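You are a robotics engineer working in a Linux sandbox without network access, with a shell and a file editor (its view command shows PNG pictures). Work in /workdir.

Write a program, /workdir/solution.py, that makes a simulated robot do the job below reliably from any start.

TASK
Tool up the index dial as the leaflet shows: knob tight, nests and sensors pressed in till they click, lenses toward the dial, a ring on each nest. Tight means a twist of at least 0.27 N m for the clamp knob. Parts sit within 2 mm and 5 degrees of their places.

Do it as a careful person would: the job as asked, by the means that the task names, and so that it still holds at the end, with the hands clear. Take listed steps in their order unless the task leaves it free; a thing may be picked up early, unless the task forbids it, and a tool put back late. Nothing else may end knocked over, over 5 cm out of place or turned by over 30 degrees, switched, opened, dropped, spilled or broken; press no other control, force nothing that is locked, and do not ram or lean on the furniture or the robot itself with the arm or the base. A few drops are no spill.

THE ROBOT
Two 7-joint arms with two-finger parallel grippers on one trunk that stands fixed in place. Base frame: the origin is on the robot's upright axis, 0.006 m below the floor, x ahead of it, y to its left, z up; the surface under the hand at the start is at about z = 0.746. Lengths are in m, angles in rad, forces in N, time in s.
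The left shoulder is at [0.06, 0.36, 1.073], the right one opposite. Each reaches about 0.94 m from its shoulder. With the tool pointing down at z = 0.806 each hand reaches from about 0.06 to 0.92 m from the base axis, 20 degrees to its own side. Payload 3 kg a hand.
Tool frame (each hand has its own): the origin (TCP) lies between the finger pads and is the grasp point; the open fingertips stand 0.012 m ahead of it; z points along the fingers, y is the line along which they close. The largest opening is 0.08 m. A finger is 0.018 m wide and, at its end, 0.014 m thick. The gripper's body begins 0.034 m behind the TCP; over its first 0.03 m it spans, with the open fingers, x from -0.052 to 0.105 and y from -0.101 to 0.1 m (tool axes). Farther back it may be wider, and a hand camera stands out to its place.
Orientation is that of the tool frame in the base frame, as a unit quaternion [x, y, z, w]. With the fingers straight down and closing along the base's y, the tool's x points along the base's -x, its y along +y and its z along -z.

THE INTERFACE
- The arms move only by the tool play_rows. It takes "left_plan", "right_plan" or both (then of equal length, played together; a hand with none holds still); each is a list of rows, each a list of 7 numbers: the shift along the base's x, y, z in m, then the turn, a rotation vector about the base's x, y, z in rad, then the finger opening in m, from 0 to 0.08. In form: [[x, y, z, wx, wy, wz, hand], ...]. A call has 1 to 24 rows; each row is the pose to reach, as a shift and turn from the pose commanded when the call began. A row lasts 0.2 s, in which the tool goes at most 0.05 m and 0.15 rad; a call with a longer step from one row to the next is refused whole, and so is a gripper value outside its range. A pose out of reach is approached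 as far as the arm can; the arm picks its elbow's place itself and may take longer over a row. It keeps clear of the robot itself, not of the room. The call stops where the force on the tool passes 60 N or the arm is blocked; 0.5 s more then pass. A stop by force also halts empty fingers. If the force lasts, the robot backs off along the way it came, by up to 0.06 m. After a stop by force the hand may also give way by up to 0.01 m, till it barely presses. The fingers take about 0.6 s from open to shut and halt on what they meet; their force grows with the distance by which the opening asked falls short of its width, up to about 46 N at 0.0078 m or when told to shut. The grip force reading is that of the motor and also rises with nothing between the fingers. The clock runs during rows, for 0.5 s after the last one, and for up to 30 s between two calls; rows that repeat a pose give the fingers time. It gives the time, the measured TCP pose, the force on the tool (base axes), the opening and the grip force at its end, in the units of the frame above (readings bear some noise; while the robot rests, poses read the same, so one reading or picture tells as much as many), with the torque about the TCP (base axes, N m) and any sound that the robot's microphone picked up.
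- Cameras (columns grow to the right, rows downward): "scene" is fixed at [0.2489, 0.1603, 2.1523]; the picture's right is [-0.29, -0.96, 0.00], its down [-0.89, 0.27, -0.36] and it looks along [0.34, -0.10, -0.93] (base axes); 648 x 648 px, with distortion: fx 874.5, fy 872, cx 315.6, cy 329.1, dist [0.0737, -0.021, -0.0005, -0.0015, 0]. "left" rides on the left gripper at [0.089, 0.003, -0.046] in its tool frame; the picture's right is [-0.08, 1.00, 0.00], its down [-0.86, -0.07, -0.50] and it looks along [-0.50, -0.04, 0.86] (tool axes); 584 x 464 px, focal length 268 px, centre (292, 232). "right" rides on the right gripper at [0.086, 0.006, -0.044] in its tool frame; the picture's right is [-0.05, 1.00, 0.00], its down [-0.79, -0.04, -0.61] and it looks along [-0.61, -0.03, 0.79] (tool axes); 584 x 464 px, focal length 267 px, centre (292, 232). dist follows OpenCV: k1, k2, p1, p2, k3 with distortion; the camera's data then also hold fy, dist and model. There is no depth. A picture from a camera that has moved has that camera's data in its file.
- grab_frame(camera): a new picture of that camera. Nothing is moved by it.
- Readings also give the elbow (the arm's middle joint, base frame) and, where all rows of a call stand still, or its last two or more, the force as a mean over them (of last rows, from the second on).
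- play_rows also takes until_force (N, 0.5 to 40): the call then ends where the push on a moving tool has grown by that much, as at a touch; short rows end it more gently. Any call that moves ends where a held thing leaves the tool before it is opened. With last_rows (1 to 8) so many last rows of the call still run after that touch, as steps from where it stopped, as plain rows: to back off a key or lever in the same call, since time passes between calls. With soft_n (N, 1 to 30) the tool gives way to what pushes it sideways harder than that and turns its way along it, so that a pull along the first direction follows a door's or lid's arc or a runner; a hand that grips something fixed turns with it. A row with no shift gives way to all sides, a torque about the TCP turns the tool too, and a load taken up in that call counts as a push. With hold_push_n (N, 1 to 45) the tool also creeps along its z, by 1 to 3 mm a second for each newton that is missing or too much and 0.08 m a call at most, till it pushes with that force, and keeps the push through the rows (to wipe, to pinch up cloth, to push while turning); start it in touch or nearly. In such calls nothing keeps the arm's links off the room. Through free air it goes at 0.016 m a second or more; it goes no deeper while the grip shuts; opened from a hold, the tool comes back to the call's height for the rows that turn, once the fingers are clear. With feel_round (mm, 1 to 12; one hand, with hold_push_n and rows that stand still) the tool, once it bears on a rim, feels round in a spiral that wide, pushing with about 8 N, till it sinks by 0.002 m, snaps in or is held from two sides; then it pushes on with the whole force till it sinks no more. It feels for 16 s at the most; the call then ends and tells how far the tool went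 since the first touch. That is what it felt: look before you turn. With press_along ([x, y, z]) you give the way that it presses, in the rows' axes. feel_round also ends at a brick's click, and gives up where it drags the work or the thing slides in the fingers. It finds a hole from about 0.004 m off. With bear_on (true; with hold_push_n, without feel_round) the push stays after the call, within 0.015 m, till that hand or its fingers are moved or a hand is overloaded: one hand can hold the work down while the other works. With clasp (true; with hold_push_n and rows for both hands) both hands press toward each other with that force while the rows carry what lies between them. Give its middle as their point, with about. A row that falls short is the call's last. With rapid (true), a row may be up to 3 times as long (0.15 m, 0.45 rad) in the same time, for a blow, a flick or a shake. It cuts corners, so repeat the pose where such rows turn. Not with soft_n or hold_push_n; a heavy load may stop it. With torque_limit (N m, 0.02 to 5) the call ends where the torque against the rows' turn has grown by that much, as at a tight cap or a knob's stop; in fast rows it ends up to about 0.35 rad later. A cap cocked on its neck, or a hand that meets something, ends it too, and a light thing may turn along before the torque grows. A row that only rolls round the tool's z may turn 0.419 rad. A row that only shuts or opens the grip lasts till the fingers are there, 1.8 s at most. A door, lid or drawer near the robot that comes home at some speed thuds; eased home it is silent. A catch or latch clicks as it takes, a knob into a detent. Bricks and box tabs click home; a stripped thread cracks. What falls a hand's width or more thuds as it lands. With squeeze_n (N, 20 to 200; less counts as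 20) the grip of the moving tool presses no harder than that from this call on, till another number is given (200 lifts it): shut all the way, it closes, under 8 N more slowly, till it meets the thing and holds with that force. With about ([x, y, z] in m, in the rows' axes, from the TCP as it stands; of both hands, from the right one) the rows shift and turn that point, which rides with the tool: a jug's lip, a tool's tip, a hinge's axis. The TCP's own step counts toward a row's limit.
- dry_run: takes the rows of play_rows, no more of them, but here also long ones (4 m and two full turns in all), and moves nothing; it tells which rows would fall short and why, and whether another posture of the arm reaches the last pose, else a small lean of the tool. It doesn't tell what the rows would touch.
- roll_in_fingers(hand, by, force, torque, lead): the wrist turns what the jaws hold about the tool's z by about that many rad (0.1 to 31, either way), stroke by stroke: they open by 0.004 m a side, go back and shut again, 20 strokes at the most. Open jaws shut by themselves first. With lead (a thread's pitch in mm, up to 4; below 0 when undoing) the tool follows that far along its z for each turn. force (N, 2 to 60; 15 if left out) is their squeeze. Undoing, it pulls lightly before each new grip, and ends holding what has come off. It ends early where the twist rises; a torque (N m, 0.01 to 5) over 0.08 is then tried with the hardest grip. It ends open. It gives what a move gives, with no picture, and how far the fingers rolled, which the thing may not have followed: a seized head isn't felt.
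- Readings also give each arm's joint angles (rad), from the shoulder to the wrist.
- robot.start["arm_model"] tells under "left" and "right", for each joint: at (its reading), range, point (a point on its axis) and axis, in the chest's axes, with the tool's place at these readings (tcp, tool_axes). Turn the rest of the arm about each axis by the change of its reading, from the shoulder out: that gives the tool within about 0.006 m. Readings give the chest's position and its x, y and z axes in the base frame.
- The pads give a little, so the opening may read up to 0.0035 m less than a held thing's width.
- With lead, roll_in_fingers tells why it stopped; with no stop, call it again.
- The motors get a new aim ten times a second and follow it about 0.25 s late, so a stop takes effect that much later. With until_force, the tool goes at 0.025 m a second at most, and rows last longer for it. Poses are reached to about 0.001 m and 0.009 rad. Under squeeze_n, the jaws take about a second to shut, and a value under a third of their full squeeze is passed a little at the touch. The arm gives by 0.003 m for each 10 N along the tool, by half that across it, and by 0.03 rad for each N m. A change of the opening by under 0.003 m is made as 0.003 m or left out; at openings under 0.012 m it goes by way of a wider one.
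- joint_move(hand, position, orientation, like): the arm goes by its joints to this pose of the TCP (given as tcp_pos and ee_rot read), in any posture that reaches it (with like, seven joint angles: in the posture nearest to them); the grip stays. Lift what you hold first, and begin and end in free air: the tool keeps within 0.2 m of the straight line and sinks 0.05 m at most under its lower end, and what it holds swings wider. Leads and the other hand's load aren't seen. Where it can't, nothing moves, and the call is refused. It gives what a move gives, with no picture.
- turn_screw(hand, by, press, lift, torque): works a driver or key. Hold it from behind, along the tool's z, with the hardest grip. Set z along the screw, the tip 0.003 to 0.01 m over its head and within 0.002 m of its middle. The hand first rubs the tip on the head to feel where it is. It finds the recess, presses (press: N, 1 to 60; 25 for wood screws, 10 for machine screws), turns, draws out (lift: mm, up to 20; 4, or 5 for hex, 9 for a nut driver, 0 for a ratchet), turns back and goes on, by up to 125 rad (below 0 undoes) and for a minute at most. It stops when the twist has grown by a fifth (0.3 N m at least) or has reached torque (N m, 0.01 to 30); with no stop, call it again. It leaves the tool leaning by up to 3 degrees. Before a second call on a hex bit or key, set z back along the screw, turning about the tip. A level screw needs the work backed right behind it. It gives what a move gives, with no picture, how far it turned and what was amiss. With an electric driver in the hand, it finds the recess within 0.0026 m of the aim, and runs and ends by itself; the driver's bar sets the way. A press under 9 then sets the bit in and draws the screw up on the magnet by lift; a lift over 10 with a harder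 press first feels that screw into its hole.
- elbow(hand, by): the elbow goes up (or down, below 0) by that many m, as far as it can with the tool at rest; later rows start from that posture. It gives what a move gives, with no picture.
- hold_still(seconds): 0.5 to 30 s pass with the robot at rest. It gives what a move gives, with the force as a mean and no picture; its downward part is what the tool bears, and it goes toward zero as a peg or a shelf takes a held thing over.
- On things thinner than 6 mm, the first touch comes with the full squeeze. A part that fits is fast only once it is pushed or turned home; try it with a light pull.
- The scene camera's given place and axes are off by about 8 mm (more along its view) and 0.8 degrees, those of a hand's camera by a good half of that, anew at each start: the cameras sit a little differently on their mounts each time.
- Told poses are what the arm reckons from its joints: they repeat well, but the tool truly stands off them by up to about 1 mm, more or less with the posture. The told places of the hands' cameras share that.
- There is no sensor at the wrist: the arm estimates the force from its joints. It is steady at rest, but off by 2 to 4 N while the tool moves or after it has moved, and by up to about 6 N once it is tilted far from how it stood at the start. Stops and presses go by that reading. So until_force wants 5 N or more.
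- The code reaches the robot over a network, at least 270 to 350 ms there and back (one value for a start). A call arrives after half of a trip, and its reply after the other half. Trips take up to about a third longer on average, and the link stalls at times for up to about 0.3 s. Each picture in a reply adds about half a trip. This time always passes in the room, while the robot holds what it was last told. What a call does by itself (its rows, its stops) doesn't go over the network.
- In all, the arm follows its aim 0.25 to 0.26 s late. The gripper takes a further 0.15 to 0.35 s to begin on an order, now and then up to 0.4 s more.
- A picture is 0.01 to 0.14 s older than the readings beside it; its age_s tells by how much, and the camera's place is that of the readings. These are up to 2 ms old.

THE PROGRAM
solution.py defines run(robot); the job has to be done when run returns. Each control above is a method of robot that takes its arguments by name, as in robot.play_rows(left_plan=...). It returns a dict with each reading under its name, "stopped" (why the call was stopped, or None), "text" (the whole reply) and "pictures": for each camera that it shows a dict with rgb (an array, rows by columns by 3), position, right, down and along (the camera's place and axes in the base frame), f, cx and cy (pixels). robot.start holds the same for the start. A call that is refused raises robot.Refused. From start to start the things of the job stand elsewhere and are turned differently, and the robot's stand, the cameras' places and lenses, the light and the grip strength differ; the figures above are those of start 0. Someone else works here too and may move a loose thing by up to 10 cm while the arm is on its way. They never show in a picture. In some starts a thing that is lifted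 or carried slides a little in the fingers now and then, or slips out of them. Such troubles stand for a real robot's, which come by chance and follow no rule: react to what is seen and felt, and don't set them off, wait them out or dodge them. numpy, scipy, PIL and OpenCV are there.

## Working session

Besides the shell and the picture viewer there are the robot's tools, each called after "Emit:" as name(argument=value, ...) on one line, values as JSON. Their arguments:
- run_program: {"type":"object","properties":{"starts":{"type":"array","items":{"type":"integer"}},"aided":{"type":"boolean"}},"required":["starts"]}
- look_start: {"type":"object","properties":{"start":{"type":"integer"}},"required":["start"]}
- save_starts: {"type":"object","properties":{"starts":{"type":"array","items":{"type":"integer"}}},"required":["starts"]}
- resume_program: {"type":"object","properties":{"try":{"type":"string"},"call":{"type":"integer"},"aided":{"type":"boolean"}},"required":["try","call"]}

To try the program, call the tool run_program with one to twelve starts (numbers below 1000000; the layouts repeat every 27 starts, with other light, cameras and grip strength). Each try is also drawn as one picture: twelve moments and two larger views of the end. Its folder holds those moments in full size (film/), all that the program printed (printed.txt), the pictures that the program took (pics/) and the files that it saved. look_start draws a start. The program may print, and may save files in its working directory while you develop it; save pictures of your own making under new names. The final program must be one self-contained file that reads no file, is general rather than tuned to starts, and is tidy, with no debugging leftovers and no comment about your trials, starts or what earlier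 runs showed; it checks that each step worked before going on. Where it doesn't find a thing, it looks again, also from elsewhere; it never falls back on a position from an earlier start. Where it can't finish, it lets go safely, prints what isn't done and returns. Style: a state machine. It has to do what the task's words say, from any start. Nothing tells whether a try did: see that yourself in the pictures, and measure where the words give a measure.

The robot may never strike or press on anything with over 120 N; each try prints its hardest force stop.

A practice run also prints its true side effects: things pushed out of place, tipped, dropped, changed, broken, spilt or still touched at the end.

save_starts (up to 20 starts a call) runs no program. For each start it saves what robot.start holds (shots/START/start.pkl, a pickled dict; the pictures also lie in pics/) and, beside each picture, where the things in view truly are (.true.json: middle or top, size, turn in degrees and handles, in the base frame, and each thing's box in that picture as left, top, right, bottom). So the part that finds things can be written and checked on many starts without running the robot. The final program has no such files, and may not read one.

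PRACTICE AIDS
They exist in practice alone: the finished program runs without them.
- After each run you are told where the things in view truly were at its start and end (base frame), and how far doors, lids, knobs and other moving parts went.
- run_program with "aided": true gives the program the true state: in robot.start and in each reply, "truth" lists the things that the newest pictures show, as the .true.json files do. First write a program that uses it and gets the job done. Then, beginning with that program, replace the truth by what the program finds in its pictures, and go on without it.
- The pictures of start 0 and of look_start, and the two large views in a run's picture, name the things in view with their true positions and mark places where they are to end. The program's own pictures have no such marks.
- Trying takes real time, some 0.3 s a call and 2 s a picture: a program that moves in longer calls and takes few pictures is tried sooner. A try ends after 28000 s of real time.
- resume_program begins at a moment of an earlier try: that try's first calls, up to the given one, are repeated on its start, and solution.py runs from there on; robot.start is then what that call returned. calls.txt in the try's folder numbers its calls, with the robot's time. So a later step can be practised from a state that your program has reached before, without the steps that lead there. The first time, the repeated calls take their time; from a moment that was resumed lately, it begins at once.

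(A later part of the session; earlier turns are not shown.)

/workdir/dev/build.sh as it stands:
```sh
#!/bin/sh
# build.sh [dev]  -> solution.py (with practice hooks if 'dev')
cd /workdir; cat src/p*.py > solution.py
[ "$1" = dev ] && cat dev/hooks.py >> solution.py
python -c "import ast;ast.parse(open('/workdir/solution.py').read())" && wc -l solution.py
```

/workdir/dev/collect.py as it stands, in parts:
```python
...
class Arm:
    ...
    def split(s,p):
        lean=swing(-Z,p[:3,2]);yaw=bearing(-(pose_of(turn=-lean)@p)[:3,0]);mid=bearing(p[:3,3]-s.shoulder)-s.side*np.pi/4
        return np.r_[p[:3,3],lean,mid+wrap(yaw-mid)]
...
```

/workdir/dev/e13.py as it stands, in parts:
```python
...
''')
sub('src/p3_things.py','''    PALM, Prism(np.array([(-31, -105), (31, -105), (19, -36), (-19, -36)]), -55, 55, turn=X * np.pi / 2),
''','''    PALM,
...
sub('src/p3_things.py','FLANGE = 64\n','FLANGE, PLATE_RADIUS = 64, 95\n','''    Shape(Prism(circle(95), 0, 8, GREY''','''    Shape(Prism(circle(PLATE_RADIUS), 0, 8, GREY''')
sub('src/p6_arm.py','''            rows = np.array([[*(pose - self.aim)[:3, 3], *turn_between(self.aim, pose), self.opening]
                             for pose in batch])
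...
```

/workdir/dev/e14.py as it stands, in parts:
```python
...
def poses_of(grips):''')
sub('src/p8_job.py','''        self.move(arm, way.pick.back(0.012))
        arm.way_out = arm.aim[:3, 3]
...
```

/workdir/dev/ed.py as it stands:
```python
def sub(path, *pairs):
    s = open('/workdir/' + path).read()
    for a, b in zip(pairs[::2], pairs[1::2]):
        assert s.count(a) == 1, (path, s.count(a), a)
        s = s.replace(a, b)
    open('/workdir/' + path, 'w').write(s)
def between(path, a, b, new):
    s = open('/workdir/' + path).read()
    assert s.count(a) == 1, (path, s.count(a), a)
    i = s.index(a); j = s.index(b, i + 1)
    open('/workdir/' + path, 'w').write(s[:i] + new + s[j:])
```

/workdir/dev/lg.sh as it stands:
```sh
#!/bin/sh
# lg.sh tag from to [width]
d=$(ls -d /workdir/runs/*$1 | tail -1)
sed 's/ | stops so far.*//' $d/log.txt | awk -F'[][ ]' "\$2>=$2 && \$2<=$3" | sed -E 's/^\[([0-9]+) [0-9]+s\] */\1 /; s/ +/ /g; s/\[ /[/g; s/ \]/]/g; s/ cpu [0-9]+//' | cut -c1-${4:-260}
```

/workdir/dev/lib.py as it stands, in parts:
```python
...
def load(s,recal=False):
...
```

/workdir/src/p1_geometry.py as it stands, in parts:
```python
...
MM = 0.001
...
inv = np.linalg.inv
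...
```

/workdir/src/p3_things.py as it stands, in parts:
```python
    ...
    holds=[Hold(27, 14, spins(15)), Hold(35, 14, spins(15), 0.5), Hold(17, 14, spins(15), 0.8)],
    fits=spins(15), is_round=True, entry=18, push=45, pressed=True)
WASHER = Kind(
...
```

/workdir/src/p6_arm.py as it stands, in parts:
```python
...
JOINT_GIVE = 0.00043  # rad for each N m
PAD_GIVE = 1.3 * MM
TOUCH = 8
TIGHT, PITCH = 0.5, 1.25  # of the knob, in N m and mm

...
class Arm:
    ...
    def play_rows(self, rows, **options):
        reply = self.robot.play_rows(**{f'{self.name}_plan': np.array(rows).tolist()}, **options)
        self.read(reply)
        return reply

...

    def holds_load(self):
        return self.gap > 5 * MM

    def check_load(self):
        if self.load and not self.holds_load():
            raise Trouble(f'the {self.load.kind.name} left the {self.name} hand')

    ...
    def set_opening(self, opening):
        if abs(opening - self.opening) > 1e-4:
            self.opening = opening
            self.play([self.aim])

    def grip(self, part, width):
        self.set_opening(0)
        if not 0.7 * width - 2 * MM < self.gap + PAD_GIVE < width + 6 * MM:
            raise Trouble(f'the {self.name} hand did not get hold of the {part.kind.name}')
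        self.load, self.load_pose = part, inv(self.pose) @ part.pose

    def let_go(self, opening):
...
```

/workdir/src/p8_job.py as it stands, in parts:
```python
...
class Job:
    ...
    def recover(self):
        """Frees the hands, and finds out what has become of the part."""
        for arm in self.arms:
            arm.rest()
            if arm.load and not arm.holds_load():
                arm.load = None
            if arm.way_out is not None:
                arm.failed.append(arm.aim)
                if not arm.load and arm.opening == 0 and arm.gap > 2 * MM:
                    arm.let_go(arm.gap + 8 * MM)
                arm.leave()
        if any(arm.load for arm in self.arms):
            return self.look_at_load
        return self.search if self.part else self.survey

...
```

```bash
cd /workdir && python - <<'EOF'
from PIL import Image
import json
im=Image.new('RGB',(1500,800))
for i,x in enumerate('100_left 103_left 110_left 113_right 117_right'.split()):
    a=Image.open(f'/workdir/runs/021_start1085/pics/{x}.png').convert('RGB');a.thumbnail((500,400));im.paste(a,(i%3*500,i//3*400))
    print(x,{k:v for k,v in json.load(open(f'/workdir/runs/021_start1085/pics/{x}.json')).items() if k in('position','along','right')})
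im.save('/workdir/pics/m.png')
EOF
grep -B12 -A2 "did not go in" runs/022_start1086/log.txt | sed 's/ | stops so far.*//' | sed -E 's/ +/ /g' | cut -c1-220; grep -B3 -A2 "passed its" runs/022_start1085/log.txt | sed 's/ | stops so far.*//' | sed -E 's/ +/ /g' | cut -c1-420
```

```text
100_left {'position': [0.363, -0.0703, 0.847], 'right': [0.9955, -0.0941, 0.0078], 'along': [-0.0464, -0.5586, -0.8282]}
103_left {'position': [0.3627, -0.0711, 0.7925], 'right': [0.9955, -0.0944, 0.0078], 'along': [-0.0465, -0.5586, -0.8282]}
110_left {'position': [0.3628, -0.0709, 0.8135], 'right': [0.9955, -0.0943, 0.0076], 'along': [-0.0466, -0.5587, -0.8281]}
113_right {'position': [0.492, -0.3916, 0.8676], 'right': [-0.8669, -0.4983, 0.0008], 'along': [-0.4677, 0.813, -0.3468]}
117_right {'position': [0.4041, -0.4237, 0.8678], 'right': [-0.9848, -0.1739, -0.0031], 'along': [-0.1622, 0.9245, -0.345]}
[263 626s] grip lag [-0. -0.3 -0.2] F [ 1. 0.6 -1.2] gap 12.2
[267 629s] refit_load dowel v[62, 63] share 0.49 col 0.96 moved [-0. -0. -0.1] [0. 0. 0.] est-true [0.2 0.3 0.5] tilt 57.9/58
[267 629s] load best off plan [0.2 0. ] est-true [0.2 0.3 0.5] tilt 57.9/58
[267 629s] == choose dowel cpu 104
[267 629s] dowel at [ 590.2 -240.7 830.5] tilt 58: right insert w14 c0.0 tcp [-2.5 0. 43.9] lean -,15 open 0 to [661. -36.4 784.1]
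[267 629s] == insert dowel cpu 104
[268 632s] elbow left [ 0.3 0.9 0.6 1.5 -0.1 0.4 -0.9] [ 0.5 0.8 0.4 1.5 0.3 0.5 -1.1]
[273 646s] refit_load dowel v[64] share 0.64 col 0.96 moved [-0.1 -0.1 -0.1] [-0. -0. 0.] est-true [ 0.5 -0.5 0.5] tilt 0.1/0
[273 646s] load best off plan [0.2 0. ] est-true [ 0.5 -0.5 0.5] tilt 0.1/0
[273 646s] base_shift dial plate v[64] share 0.68 col 0.98 moved [ 0.1 -0.1 -0.3] [ 0. -0. -0.] est-true [ 0.1 -0.5 -0.2] tilt 0.0/0
[275 650s] feel_to True rel [-0.1 -0.2 15.9] lag [-0.2 -0. 0. ] F [ 0. -1. 0.] gap 12.2
[278 655s] push_down rel [-0.1 -0.1 15.8] lag [0.1 0. 0. ] F [-0.8 -1.7 1. ] gap 12.2 44.0(-1,-2,9) 43.9(-3,-2,18) 43.9(-1,-2,1)
[278 655s] !! TROUBLE Trouble('the dowel did not go in')
[278 655s] == recover dowel cpu 104
[281 660s] == look_at_load dowel cpu 104
[137 354s] load best off plan [0.2 0.1] est-true [ 1.3 0.3 -0.6] tilt 0.2/0
[137 354s] base_shift dial plate v[36] share 0.63 col 1.00 moved [-0.4 0.7 -0.2] [-0. -0. -0.] est-true [ 0.6 0.7 -0.8] tilt 0.0/0
[139 358s] feel_to True rel [ 0.3 0.1 12.5] lag [ 0.7 -0.5 0. ] F [-0.3 0. 2.9] gap 12.8
[143 366s] >> play_rows stopped in row 5 (left hand): the force on the tool passed its limit at 60 N (the readings are from after the stop); the commanded pose is now the measured one
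[148 375s] push_down rel [ 0.2 0.9 -0.1] lag [ 0.8 -0.2 0. ] F [3.1 0.1 2.3] gap 12.8 28.9(3,-1,11) 27.6(3,0,18) 21.7(6,-1,16) 17.1(1,1,2) 17.1(-1,2,13) 17.1(-1,3,24) 17.1(-1,2,35) 17.1(-2,4,47) 17.1(3,0,2)
[150 378s] == press dowel cpu 99
```

View /workdir/pics/m.png

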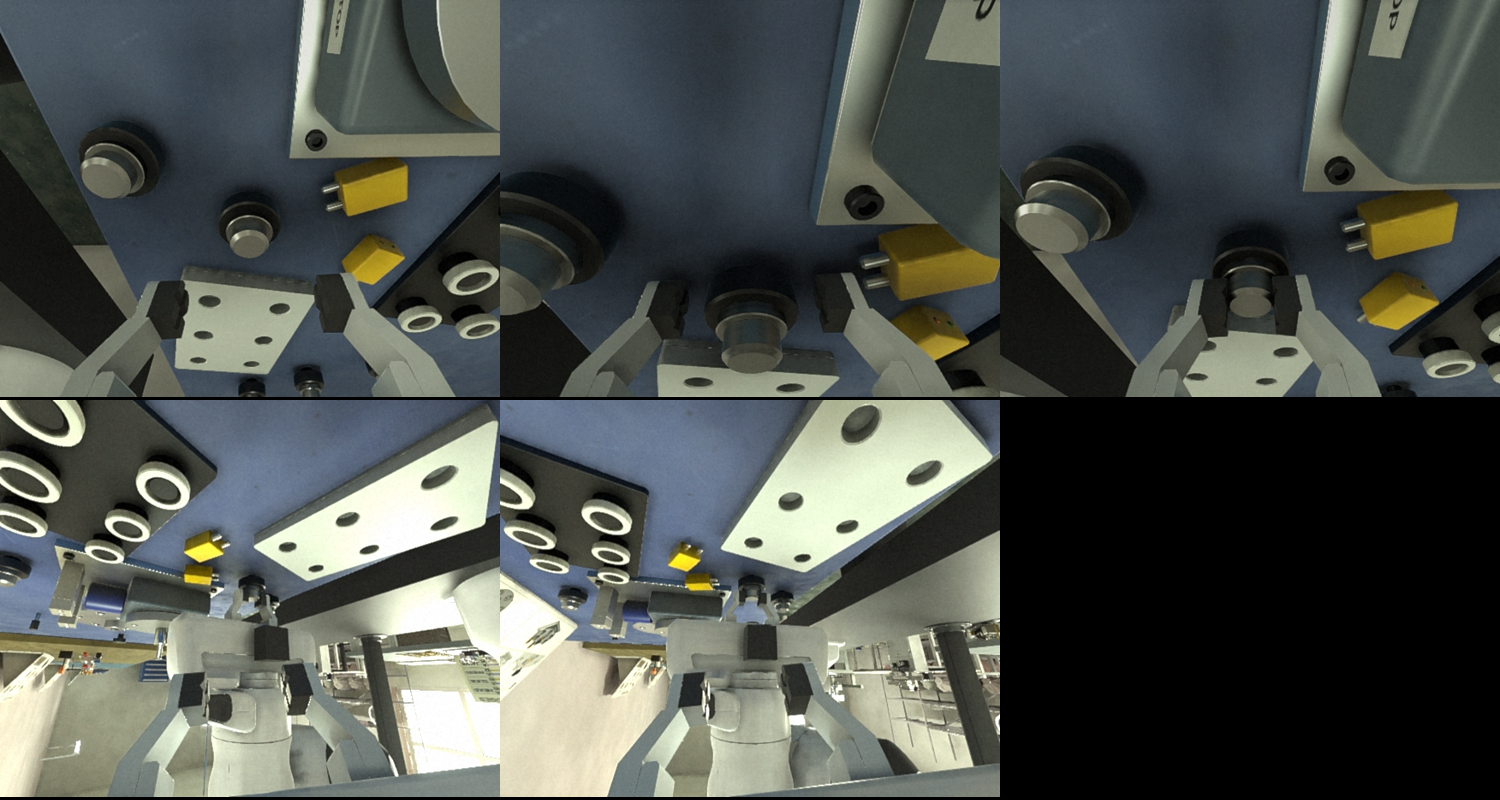

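```bash
cd /workdir && cat > solution.py <<'EOF'
import numpy as np
def run(robot):
    s=robot.start
    for k in s:
        if k.startswith(('left_','right_')): print(k,s[k])
    robot.grab_frame(camera='scene')
    for i in range(8):
        r=robot.play_rows(left_plan=[[0,0,.005,0,0,0,0]],until_force=15)
        print(r['left_tcp_pos'],r['left_wrist_force'],r['left_joint angles'],r['left_elbow'],r['stopped'])
    robot.grab_frame(camera='scene')
EOF
```

```text
(no output)
```

Emit:
resume_program(try="021_start1085", call=84, aided=true)

```text
start 1085: the program ran to its end; ended at 239 s after 10 calls; force stops 1, the hardest at 60 N; side effects: dial nest is still touched; picture: runs/023_start1085/film.png
truly, at the start (base frame, m): dial plate middle [0.523, 0.209, 0.744], turned 172.0 degrees; pull dowel middle [0.319, 0.204, 0.749], turned 135.0 degrees; pull dowel middle [0.673, 0.239, 0.749], turned 65.0 degrees; thick washer middle [0.303, 0.113, 0.735], turned 1.0 degrees; sample ring middle [0.53, -0.165, 0.75], turned 83.0 degrees; sample ring middle [0.587, -0.184, 0.75], turned -73.0 degrees; sample ring middle [0.511, -0.22, 0.75], turned -173.0 degrees; sample ring middle [0.568, -0.239, 0.75], turned -150.0 degrees; sample ring middle [0.493, -0.275, 0.75], turned -108.0 degrees; sample ring middle [0.55, -0.294, 0.75], turned -30.0 degrees; ring sensor middle [0.305, 0.01, 0.738], turned 166.0 degrees; ring sensor middle [0.424, -0.142, 0.738], turned 105.0 degrees; clamp knob middle [0.51, 0.416, 0.745], turned -72.0 degrees; ring nest middle [0.297, -0.11, 0.748], turned 70.0 degrees; ring nest middle [0.632, -0.054, 0.748], turned -156.0 degrees; ring nest middle [0.493, -0.39, 0.748], turned 140.0 degrees
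truly, at the end (base frame, m): dial plate middle [0.523, 0.209, 0.744], turned 172.0 degrees; pull dowel middle [0.319, 0.204, 0.749], turned 135.0 degrees; pull dowel middle [0.673, 0.239, 0.749], turned 65.0 degrees; thick washer middle [0.303, 0.113, 0.735], turned 1.0 degrees; sample ring middle [0.53, -0.165, 0.75], turned 83.0 degrees; sample ring middle [0.587, -0.184, 0.75], turned -73.0 degrees; sample ring middle [0.511, -0.22, 0.75], turned -173.0 degrees; sample ring middle [0.568, -0.239, 0.75], turned -150.0 degrees; sample ring middle [0.493, -0.275, 0.75], turned -108.0 degrees; sample ring middle [0.55, -0.294, 0.75], turned -30.0 degrees; ring sensor middle [0.441, -0.211, 0.738], turned 151.0 degrees; ring sensor middle [0.424, -0.142, 0.738], turned 105.0 degrees; clamp knob middle [0.51, 0.416, 0.745], turned -72.0 degrees; ring nest middle [0.297, -0.11, 0.748], turned 70.0 degrees; ring nest middle [0.632, -0.054, 0.748], turned -156.0 degrees; ring nest middle [0.493, -0.39, 0.748], turned 140.0 degrees
left_tcp_pos [0.3569, -0.1565, 0.7668]
left_ee_rot [0.721, 0.693, 0.0, -0.001]
left_wrist_force [1.0, -0.3, -0.2]
left_torque [0.14, 0.16, 0.06]
left_finger_gap 0.0253
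left_gripper_force 58.2
left_joint angles [-1.347, -0.866, 2.395, 1.946, 0.913, 0.714, -1.131]
left_elbow [0.0528, 0.075, 1.2321]
right_tcp_pos [0.2202, -0.6202, 1.1027]
right_ee_rot [0.0, 1.0, 0.0, -0.001]
right_wrist_force [0.3, 0.4, 0.3]
right_torque [-0.12, -0.04, 0.12]
right_finger_gap 0.0359
right_gripper_force 0.1
right_joint angles [-2.841, 1.464, 2.304, 2.599, -0.869, 1.827, -0.108]
right_elbow [-0.216, -0.51, 1.162]
[0.357, -0.1566, 0.768] [1.5, -0.8, 1.1] [-1.346, -0.864, 2.393, 1.946, 0.911, 0.716, -1.129] [0.0521, 0.0751, 1.2319] stopped in row 1 (left hand): the force on the tool passed its limit at 60 N (the readings are from after the stop); the commanded pose is now the measured one
[0.3569, -0.1565, 0.7726] [0.9, 1.0, -0.5] [-1.34, -0.855, 2.386, 1.951, 0.904, 0.719, -1.126] [0.051, 0.077, 1.235] None
[0.3572, -0.1562, 0.7778] [0.5, 1.3, -2.7] [-1.333, -0.845, 2.375, 1.955, 0.897, 0.726, -1.122] [0.051, 0.0789, 1.238] None
[0.357, -0.156, 0.7829] [2.5, 0.5, -3.1] [-1.326, -0.836, 2.367, 1.96, 0.89, 0.733, -1.119] [0.0499, 0.08, 1.241] None
[0.357, -0.1561, 0.7879] [0.8, 0.6, -1.7] [-1.319, -0.826, 2.358, 1.965, 0.883, 0.738, -1.115] [0.0488, 0.0819, 1.2439] None
[0.3573, -0.1562, 0.793] [0.8, 0.8, -0.4] [-1.312, -0.817, 2.347, 1.969, 0.874, 0.745, -1.112] [0.048, 0.0839, 1.2471] None
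[0.3575, -0.1568, 0.7984] [1.8, 1.0, -2.6] [-1.307, -0.81, 2.339, 1.969, 0.867, 0.752, -1.107] [0.047, 0.0861, 1.249] None
[0.3576, -0.1565, 0.8028] [1.7, -0.8, -0.8] [-1.3, -0.801, 2.33, 1.972, 0.86, 0.759, -1.103] [0.046, 0.087, 1.2518] None
```

```bash
cd /workdir && ls runs/023_start1085/pics runs/023_start1085/film; cp data/sol_021.py solution.py
```

```text
runs/023_start1085/film:
00_0s.png
01_13s.png
02_26s.png
03_43s.png
04_74s.png
05_86s.png
06_100s.png
07_143s.png
08_164s.png
09_206s.png
10_230s.png
11_239s.png

runs/023_start1085/pics:
107_scene.json
107_scene.png
116_scene.json
116_scene.png
```

View /workdir/runs/023_start1085/film.png

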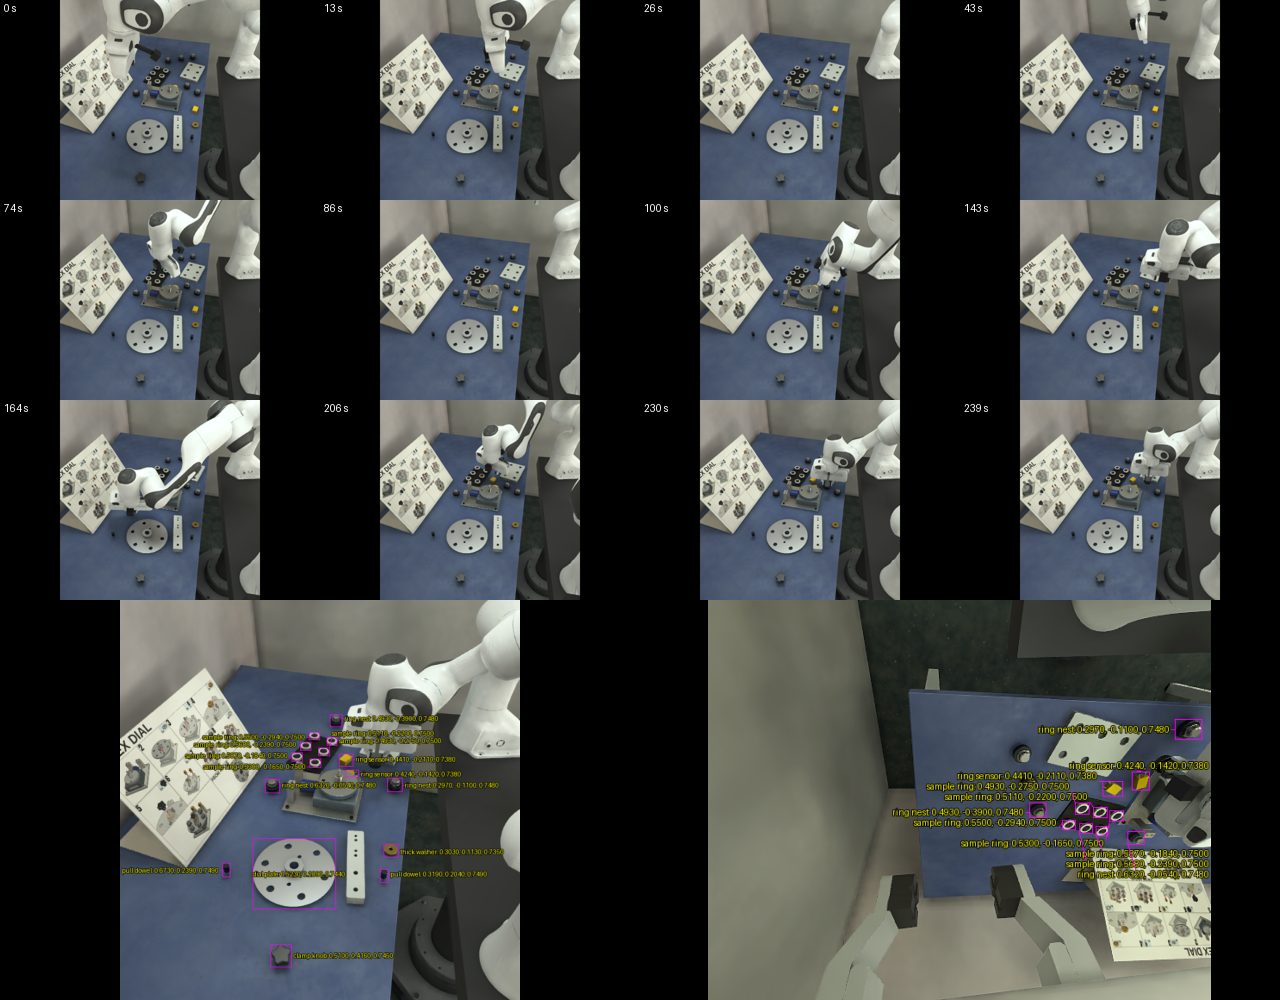

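```bash
cd /workdir && dev/lg.sh 022_start1086 279 310 300 | grep -v "elbow\|refit_load"; echo; for f in runs/019_*/log.txt runs/020_*/log.txt runs/022_*/log.txt; do awk -v f=$(basename $(dirname $f)) '/== /{on=($0~/insert dowel/)} on&&/feel_to/{match($0,/rel \[[^]]*\]/);r=substr($0,RSTART,RLENGTH);printf "\n%s %s ",f,r} on&&/push_down/{sub(/.*gap [0-9.]+/,"");printf "|%s",substr($0,1,75)}' $f; done | sed -E 's/ +/ /g' | cut -c1-170
```

```text
281 == look_at_load dowel
286 load best off plan [0.5 0.1] est-true [0.7 -0.1 -0.4] tilt 0.1/0
286 == choose dowel
286 dowel at [661.7 -36.1 864.6] tilt 0: right insert w14 c0.0 tcp [-2.1 -0.1 43.8] lean -,15 open 0 to [661. -36.4 784.1]
286 == insert dowel
290 base_shift dial plate v[68] share 0.71 col 0.98 moved [0.3 -0.3 -0.2] [-0. 0. -0.3] est-true [0.3 0.3 -0.1] tilt 0.0/0
292 feel_to True rel [0.1 -0.4 15.9] lag [-0.1 -0. -0.] F [-0.3 -0.1 1.9] gap 12.2
295 push_down rel [0. -0.8 13.1] lag [-0.2 -0.2 0.] F [0.2 -0.5 1.2] gap 12.2 43.8(-1,-0,10) 41.0(1,-0,14) 41.0(0,-0,1)
305 push_down rel [-0.1 -0.7 0.] lag [-0.2 0.6 0.] F [-2.4 0. 2.4] gap 12.2 41.0(-0,-1,10) 41.0(0,-2,18) 39.4(-0,-2,23) 38.4(0,-2,30) 37.5(1,-2,35) 32.8(2,-2,34) 27.9(2,-1,34) 27.9(-1,-3,43) 27.9(-1,-2,47) 27.9(-2,0,2)
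307 == press dowel


019_start100 rel [-0.2 -0.3 14.3] | 49.4(2,-1,4) 48.4(2,-1,7) 48.4(4,-1,11) 48.3(2,-1,15) 45.9(1,-0,15) 45.6(-
019_start103 rel [-0.5 -0.3 9.5] | 36.2(2,-0,6) 34.2(1,1,9) 31.2(1,1,9) 27.0(1,1,7) 27.0(-4,-3,15) 27.0(-3,-1
019_start103 rel [-0.5 -0.4 9. ] | 35.3(4,3,4) 34.6(1,1,9) 31.5(2,2,7) 28.6(2,1,8) 26.6(5,0,9) 26.6(0,-1,16) 
019_start81 rel [ 0.3 -0.1 15.1] | 48.8(1,-1,9) 46.4(2,-1,12) 46.4(-1,1,19) 44.3(-1,-1,22) 43.4(0,1,26) 42.6(
019_start81 rel [ 1. -0.3 15.5] | 48.7(1,-1,8) 46.5(2,-1,11) 46.5(-0,-0,1)| 46.5(-2,1,9) 46.2(-3,0,17) 44.0(0,-1,20) 43.1(-3,1,26) 39.3(2,-2,26) 36.4(
019_start82 rel [ 0.6 0.2 15.2] | 46.9(1,1,10) 44.2(4,-1,14) 44.1(-0,1,22) 42.0(1,2,25) 41.7(-2,3,31) 41.6(-
019_start82 rel [-0.2 -0.7 15.4] | 41.5(0,-0,13) 38.8(3,-1,15) 38.8(0,-1,3)| 38.8(-2,-3,14) 38.7(-2,-2,24) 36.2(2,-1,28) 35.8(-1,-4,37) 29.7(2,-1,35) 2
019_start91 rel [ 0.6 -0.3 12.6] | 41.1(0,2,9) 39.3(-1,2,13) 36.8(1,2,15) 32.5(2,2,13) 28.9(0,3,12) 28.9(-4,2
019_start91 rel [ 0.5 0.2 -0. ] | 24.7(6,3,8) 24.7(-1,1,17) 24.6(0,1,24) 24.7(-0,1,31) 24.6(-1,1,38) 24.6(-3
019_start93 rel [ 0.3 0.2 15.1] | 49.4(1,1,6) 48.3(2,1,10) 48.3(1,1,-1)| 48.2(2,0,6) 47.4(3,1,10) 47.2(-0,1,16) 47.1(1,0,21) 44.5(1,0,21) 44.4(1,1,
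019_start93 rel [ 0.5 0.4 15.7] | 48.6(0,1,8) 46.2(2,2,10) 46.2(2,2,0)| 46.1(1,1,8) 46.1(0,2,16) 43.5(2,1,18) 42.8(0,1,25) 37.1(5,1,21) 33.4(2,2,2
019_start97 rel [-0. -0.1 8.3] | 38.6(4,-0,-1) 38.4(-3,-2,4) 35.6(1,0,4) 33.5(2,-0,4) 31.2(-2,-1,8) 31.2(-2
019_start97 rel [-0.7 -1. 7.9] | 37.8(1,-2,6) 33.2(5,-3,6) 31.9(-3,1,14) 31.9(-3,0,23) 31.8(-2,-2,31) 31.7(
019_start98 rel [ 1.5 -0.8 15.9] | 45.8(0,-0,10) 43.3(2,1,14) 43.2(-1,0,1)| 43.1(0,1,9) 43.1(-1,1,16) 42.9(-4,-0,23) 40.4(-0,-1,27) 40.4(-2,-1,36) 36.
019_start98 rel [ 1.2 1.4 14.1] | 49.3(-1,1,11) 46.6(1,-0,14) 46.6(-1,1,2)| 46.6(-1,4,11) 46.6(-1,1,19) 45.5(-0,1,24) 43.7(0,1,28) 43.6(-1,2,35) 37.7(
019_start99 rel [-0.3 -0.8 15.9] | 46.7(-0,-2,11) 44.5(2,1,15) 44.4(-1,-0,2)| 44.4(-1,-1,11) 44.0(-1,-2,19) 43.0(-1,-1,26) 41.1(0,-1,29) 41.0(-1,-4,37) 
019_start99 rel [ 0.5 -0.7 15.1] | 46.2(1,-1,10) 43.8(-1,1,12) 43.8(0,-0,20) 42.0(1,2,22) 40.9(-1,0,28) 40.0(
020_start100 rel [ 0.1 -0.7 13.6] | 49.9(3,0,3) 49.4(2,-1,7) 49.1(1,0,12) 48.2(2,-1,15) 46.3(2,1,17) 46.3(-0,0
020_start100 rel [ 1.1 0.4 10.8] | 57.0(-1,1,7) 55.3(0,-0,12) 52.7(-0,2,15) 52.4(-2,4,20) 44.6(1,-1,16) 44.6(
020_start101 rel [ 0.3 1.3 12.4] | 47.4(0,2,7) 45.8(1,1,12) 43.0(1,2,15) 39.8(1,5,16) 37.0(1,1,18) 35.1(-0,0,
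020_start101 rel [ 0.7 0.9 14. ] | 42.0(2,0,4) 40.8(2,-0,6) 40.3(-1,0,10) 39.9(2,1,12) 37.9(2,1,13) 37.5(0,1,
020_start104 rel [ 0.6 -0.1 12.5] | 38.2(-1,-2,5) 36.3(0,-2,9) 33.7(1,-2,12) 29.9(2,2,11) 26.4(1,-1,6) 26.0(0,
020_start104 rel [-0.3 -0.3 14.6] | 34.4(2,0,2) 34.1(1,1,6) 32.2(2,0,6) 31.1(2,-1,10) 29.1(0,0,10) 27.5(2,0,12
020_start107 rel [ 0.3 0.2 15.6] | 37.6(-0,-1,9) 34.5(2,2,13) 34.5(-1,-1,3)| 34.5(-1,-2,14) 31.9(3,2,17) 30.9(1,-1,25) 25.1(2,2,22) 21.4(-1,-1,25) 21.4
020_start107 rel [-0.2 -0.2 15. ] | 32.5(-1,1,8) 30.1(0,1,11) 30.1(0,1,-0)| 30.1(-0,0,8) 30.1(-1,1,16) 27.8(0,1,16) 27.6(-2,-0,23) 24.9(4,-13,44) 24.4
020_start86 rel [ 0.9 0.1 15.6] | 32.8(0,0,10) 30.2(1,-1,16) 30.2(0,-2,2)| 30.2(-1,0,13) 30.1(-1,0,23) 27.7(1,-3,26) 27.7(-2,-0,37) 23.5(0,-0,36) 18.
020_start86 rel [-0.3 -0.4 15.6] | 40.3(-1,-1,10) 38.1(-0,-2,15) 38.1(-1,-2,2)| 38.1(-2,-1,13) 37.4(-0,-1,23) 34.9(0,-1,29) 31.6(-1,0,32) 28.2(1,0,35) 23.
020_start88 rel [ 0.2 -0.7 16.3] | 45.8(2,1,12) 43.3(1,-1,15) 43.3(2,-2,2)| 43.2(1,1,12) 41.9(2,-1,17) 40.7(0,0,23) 37.1(2,-0,26) 31.7(2,-2,22) 29.9(2
020_start88 rel [ 1.2 -0.2 16.5] | 45.3(1,0,8) 41.3(2,-1,10) 41.3(-0,0,1)| 41.3(-1,1,10) 39.9(2,-1,15) 39.2(2,-0,23) 33.9(4,-2,19) 31.0(2,0,21) 29.0(
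020_start92 rel [ 0.3 -0. 15.4] | 45.2(3,-0,12) 42.4(2,-1,15) 42.4(1,-1,2)| 42.4(1,-1,12) 42.3(-0,-2,20) 39.5(3,1,24) 39.4(-1,0,32) 35.6(4,-0,32) 30.8
020_start92 rel [ 0.9 0.3 15.4] | 39.9(1,-1,10) 37.3(2,-2,13) 37.2(2,-2,1)| 37.2(2,-1,8) 37.2(-1,-2,16) 37.1(2,-1,21) 34.6(2,1,24) 34.5(1,-2,31) 32.4(
020_start93 rel [ 0.4 0.4 15.3] | 48.9(0,-1,8) 46.3(1,-1,11) 46.3(-0,-0,1)| 46.3(-1,-1,10) 46.3(-2,-1,19) 44.1(-0,-1,22) 43.8(-1,-0,31) 40.2(3,-1,30) 
020_start93 rel [ 0.3 0.1 14.9] | 48.8(0,1,8) 47.2(1,2,11) 46.6(-1,2,17) 44.1(0,0,19) 43.7(-1,1,24) 40.9(1,1
022_start1080 rel [-0. -0.2 15.6] | 48.9(0,2,11) 45.9(-0,0,13) 45.9(-1,0,1)| 45.8(-4,2,11) 45.8(-4,2,20) 43.6(-3,3,27) 43.3(-2,3,34) 39.4(-0,2,36) 32.2
022_start1080 rel [-0. 0.1 16. ] | 47.4(-2,2,7) 47.1(-2,2,0)| 46.3(-2,1,8) 45.8(-3,2,15) 42.9(-1,3,18) 41.2(-1,3,22) 36.1(-0,2,22) 32.3(
022_start1085 rel [ 0.3 0.1 12.5] | 28.9(3,-1,11) 27.6(3,0,18) 21.7(6,-1,16) 17.1(1,1,2) 17.1(-1,2,13) 17.1(-1
022_start1085 rel [-0.4 0.4 12.6] | 38.0(1,1,11) 36.8(3,1,14) 35.5(2,2,16) 33.0(2,1,18) 29.6(4,-1,16) 26.8(3,-
022_start1086 rel [-0.4 -0.5 15.9] | 33.5(2,1,10) 30.2(2,-1,14) 30.2(1,0,1)| 30.2(-2,2,12) 30.0(-2,2,24) 28.1(0,1,29) 24.1(2,0,30) 20.9(-1,1,35) 17.6(-
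022_start1086 rel [-0.1 -0.2 15.9] | 44.0(-1,-2,9) 43.9(-3,-2,18) 43.9(-1,-2,1)
022_start1086 rel [ 0.1 -0.4 15.9] | 43.8(-1,-0,10) 41.0(1,-0,14) 41.0(0,-0,1)| 41.0(-0,-1,10) 41.0(0,-2,18) 39.4(-0,-2,23) 38.4(0,-2,30) 37.5(1,-2,35) 32
022_start1087 rel [ 0.6 -0.9 9.3] | 34.1(1,-2,8) 32.7(0,-3,10) 31.2(0,-5,10) 30.1(1,-1,13) 27.0(2,-1,13) 25.1(
022_start1087 rel [ 0.4 -0.4 16.4] | 43.3(-0,-2,7) 43.6(-2,-1,5)| 41.1(-1,-1,11) 36.9(0,-2,12) 32.6(1,-2,10) 30.2(-1,-2,17) 30.2(-3,-1,28) 3
```

```bash
cd /workdir/dev && python - <<'EOF'
from ed import *
sub('src/p3_things.py','is_round=True, entry=18, push=45','is_round=True, entry=18, lead_in=1.2, push=45')
sub('src/p6_arm.py','''PAD_GIVE = 1.3 * MM
''','''PAD_GIVE = 1.3 * MM
FULL_SQUEEZE = 8.5 * MM  # how far the opening has to fall short of the gap
''','''        return self.gap > 5 * MM
''','''        return self.gap > self.opening + FULL_SQUEEZE / 2
''','''    def grip(self, part, width):
        self.set_opening(0)
''','''    def grip(self, part, width):
        """Grips hard, but so that the jaws can't snap onto a wide part if it slips."""
        self.set_opening(0)
''','''        self.load, self.load_pose = part, inv(self.pose) @ part.pose
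''','''        if self.gap > 0.03:
            self.opening = self.gap - FULL_SQUEEZE
        self.load, self.load_pose = part, inv(self.pose) @ part.pose
''')
sub('src/p8_job.py','if not arm.load and arm.opening == 0 and arm.gap > 2 * MM:','if not arm.load and arm.gap > arm.opening + 2 * MM:')
EOF
cd ..; cat > solution.py <<'EOF'
def run(robot):
    def p(r): print(r['left_finger_gap'],r['left_gripper_force'],r['left_wrist_force'],r['stopped'])
    r=robot.play_rows(left_plan=[[0]*7]);p(r);g=r['left_finger_gap']
    p(robot.hold_still(seconds=1))
    for d in (.0085,.0085,.0055): p(robot.play_rows(left_plan=[[0]*6+[g-d]]*3))
EOF
```

```text
(no output)
```

Emit:
resume_program(try="021_start1085", call=82, aided=true)

```text
start 1085: the program ran to its end; ended at 234 s after 5 calls; force stops 0; side effects: dial nest is still touched; picture: runs/024_start1085/film.png
truly, at the start (base frame, m): dial plate middle [0.523, 0.209, 0.744], turned 172.0 degrees; pull dowel middle [0.319, 0.204, 0.749], turned 135.0 degrees; pull dowel middle [0.673, 0.239, 0.749], turned 65.0 degrees; thick washer middle [0.303, 0.113, 0.735], turned 1.0 degrees; sample ring middle [0.53, -0.165, 0.75], turned 83.0 degrees; sample ring middle [0.587, -0.184, 0.75], turned -73.0 degrees; sample ring middle [0.511, -0.22, 0.75], turned -173.0 degrees; sample ring middle [0.568, -0.239, 0.75], turned -150.0 degrees; sample ring middle [0.493, -0.275, 0.75], turned -108.0 degrees; sample ring middle [0.55, -0.294, 0.75], turned -30.0 degrees; ring sensor middle [0.305, 0.01, 0.738], turned 166.0 degrees; ring sensor middle [0.424, -0.142, 0.738], turned 105.0 degrees; clamp knob middle [0.51, 0.416, 0.745], turned -72.0 degrees; ring nest middle [0.297, -0.11, 0.748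], turned 70.0 degrees; ring nest middle [0.632, -0.054, 0.748], turned -156.0 degrees; ring nest middle [0.493, -0.39, 0.748], turned 140.0 degrees
truly, at the end (base frame, m): dial plate middle [0.523, 0.209, 0.744], turned 172.0 degrees; pull dowel middle [0.319, 0.204, 0.749], turned 135.0 degrees; pull dowel middle [0.673, 0.239, 0.749], turned 65.0 degrees; thick washer middle [0.303, 0.113, 0.735], turned 1.0 degrees; sample ring middle [0.53, -0.165, 0.75], turned 83.0 degrees; sample ring middle [0.587, -0.184, 0.75], turned -73.0 degrees; sample ring middle [0.511, -0.22, 0.75], turned -173.0 degrees; sample ring middle [0.568, -0.239, 0.75], turned -150.0 degrees; sample ring middle [0.493, -0.275, 0.75], turned -108.0 degrees; sample ring middle [0.55, -0.294, 0.75], turned -30.0 degrees; ring sensor middle [0.441, -0.211, 0.738], turned 151.0 degrees; ring sensor middle [0.424, -0.142, 0.738], turned 105.0 degrees; clamp knob middle [0.51, 0.416, 0.745], turned -72.0 degrees; ring nest middle [0.297, -0.11, 0.748], turned 70.0 degrees; ring nest middle [0.632, -0.054, 0.748], turned -156.0 degrees; ring nest middle [0.493, -0.39, 0.748], turned 140.0 degrees
0.0365 59.2 [1.5, 1.6, 4.6] None
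0.0365 59.1 [1.6, 1.9, 4.8] None
0.0365 59.1 [1.6, 1.7, 4.5] None
0.0365 59.0 [1.7, 1.9, 4.8] None
0.0365 58.8 [1.4, 1.8, 4.6] None
```

```bash
cd /workdir/dev && python - <<'EOF'
from ed import *
sub('src/p6_arm.py','''    def holds_load(self):
        return self.gap > self.opening + FULL_SQUEEZE / 2
''','''    def holds_something(self):
        return self.gap > self.opening + 2 * MM
''','not self.holds_load()','not self.holds_something()')
sub('src/p8_job.py','if not arm.load and arm.gap > arm.opening + 2 * MM:','if not arm.load and arm.holds_something():','not arm.holds_load()','not arm.holds_something()')
EOF
./build.sh dev; cp ../solution.py ../data/sol_025.py
```

```text
2454 solution.py
```

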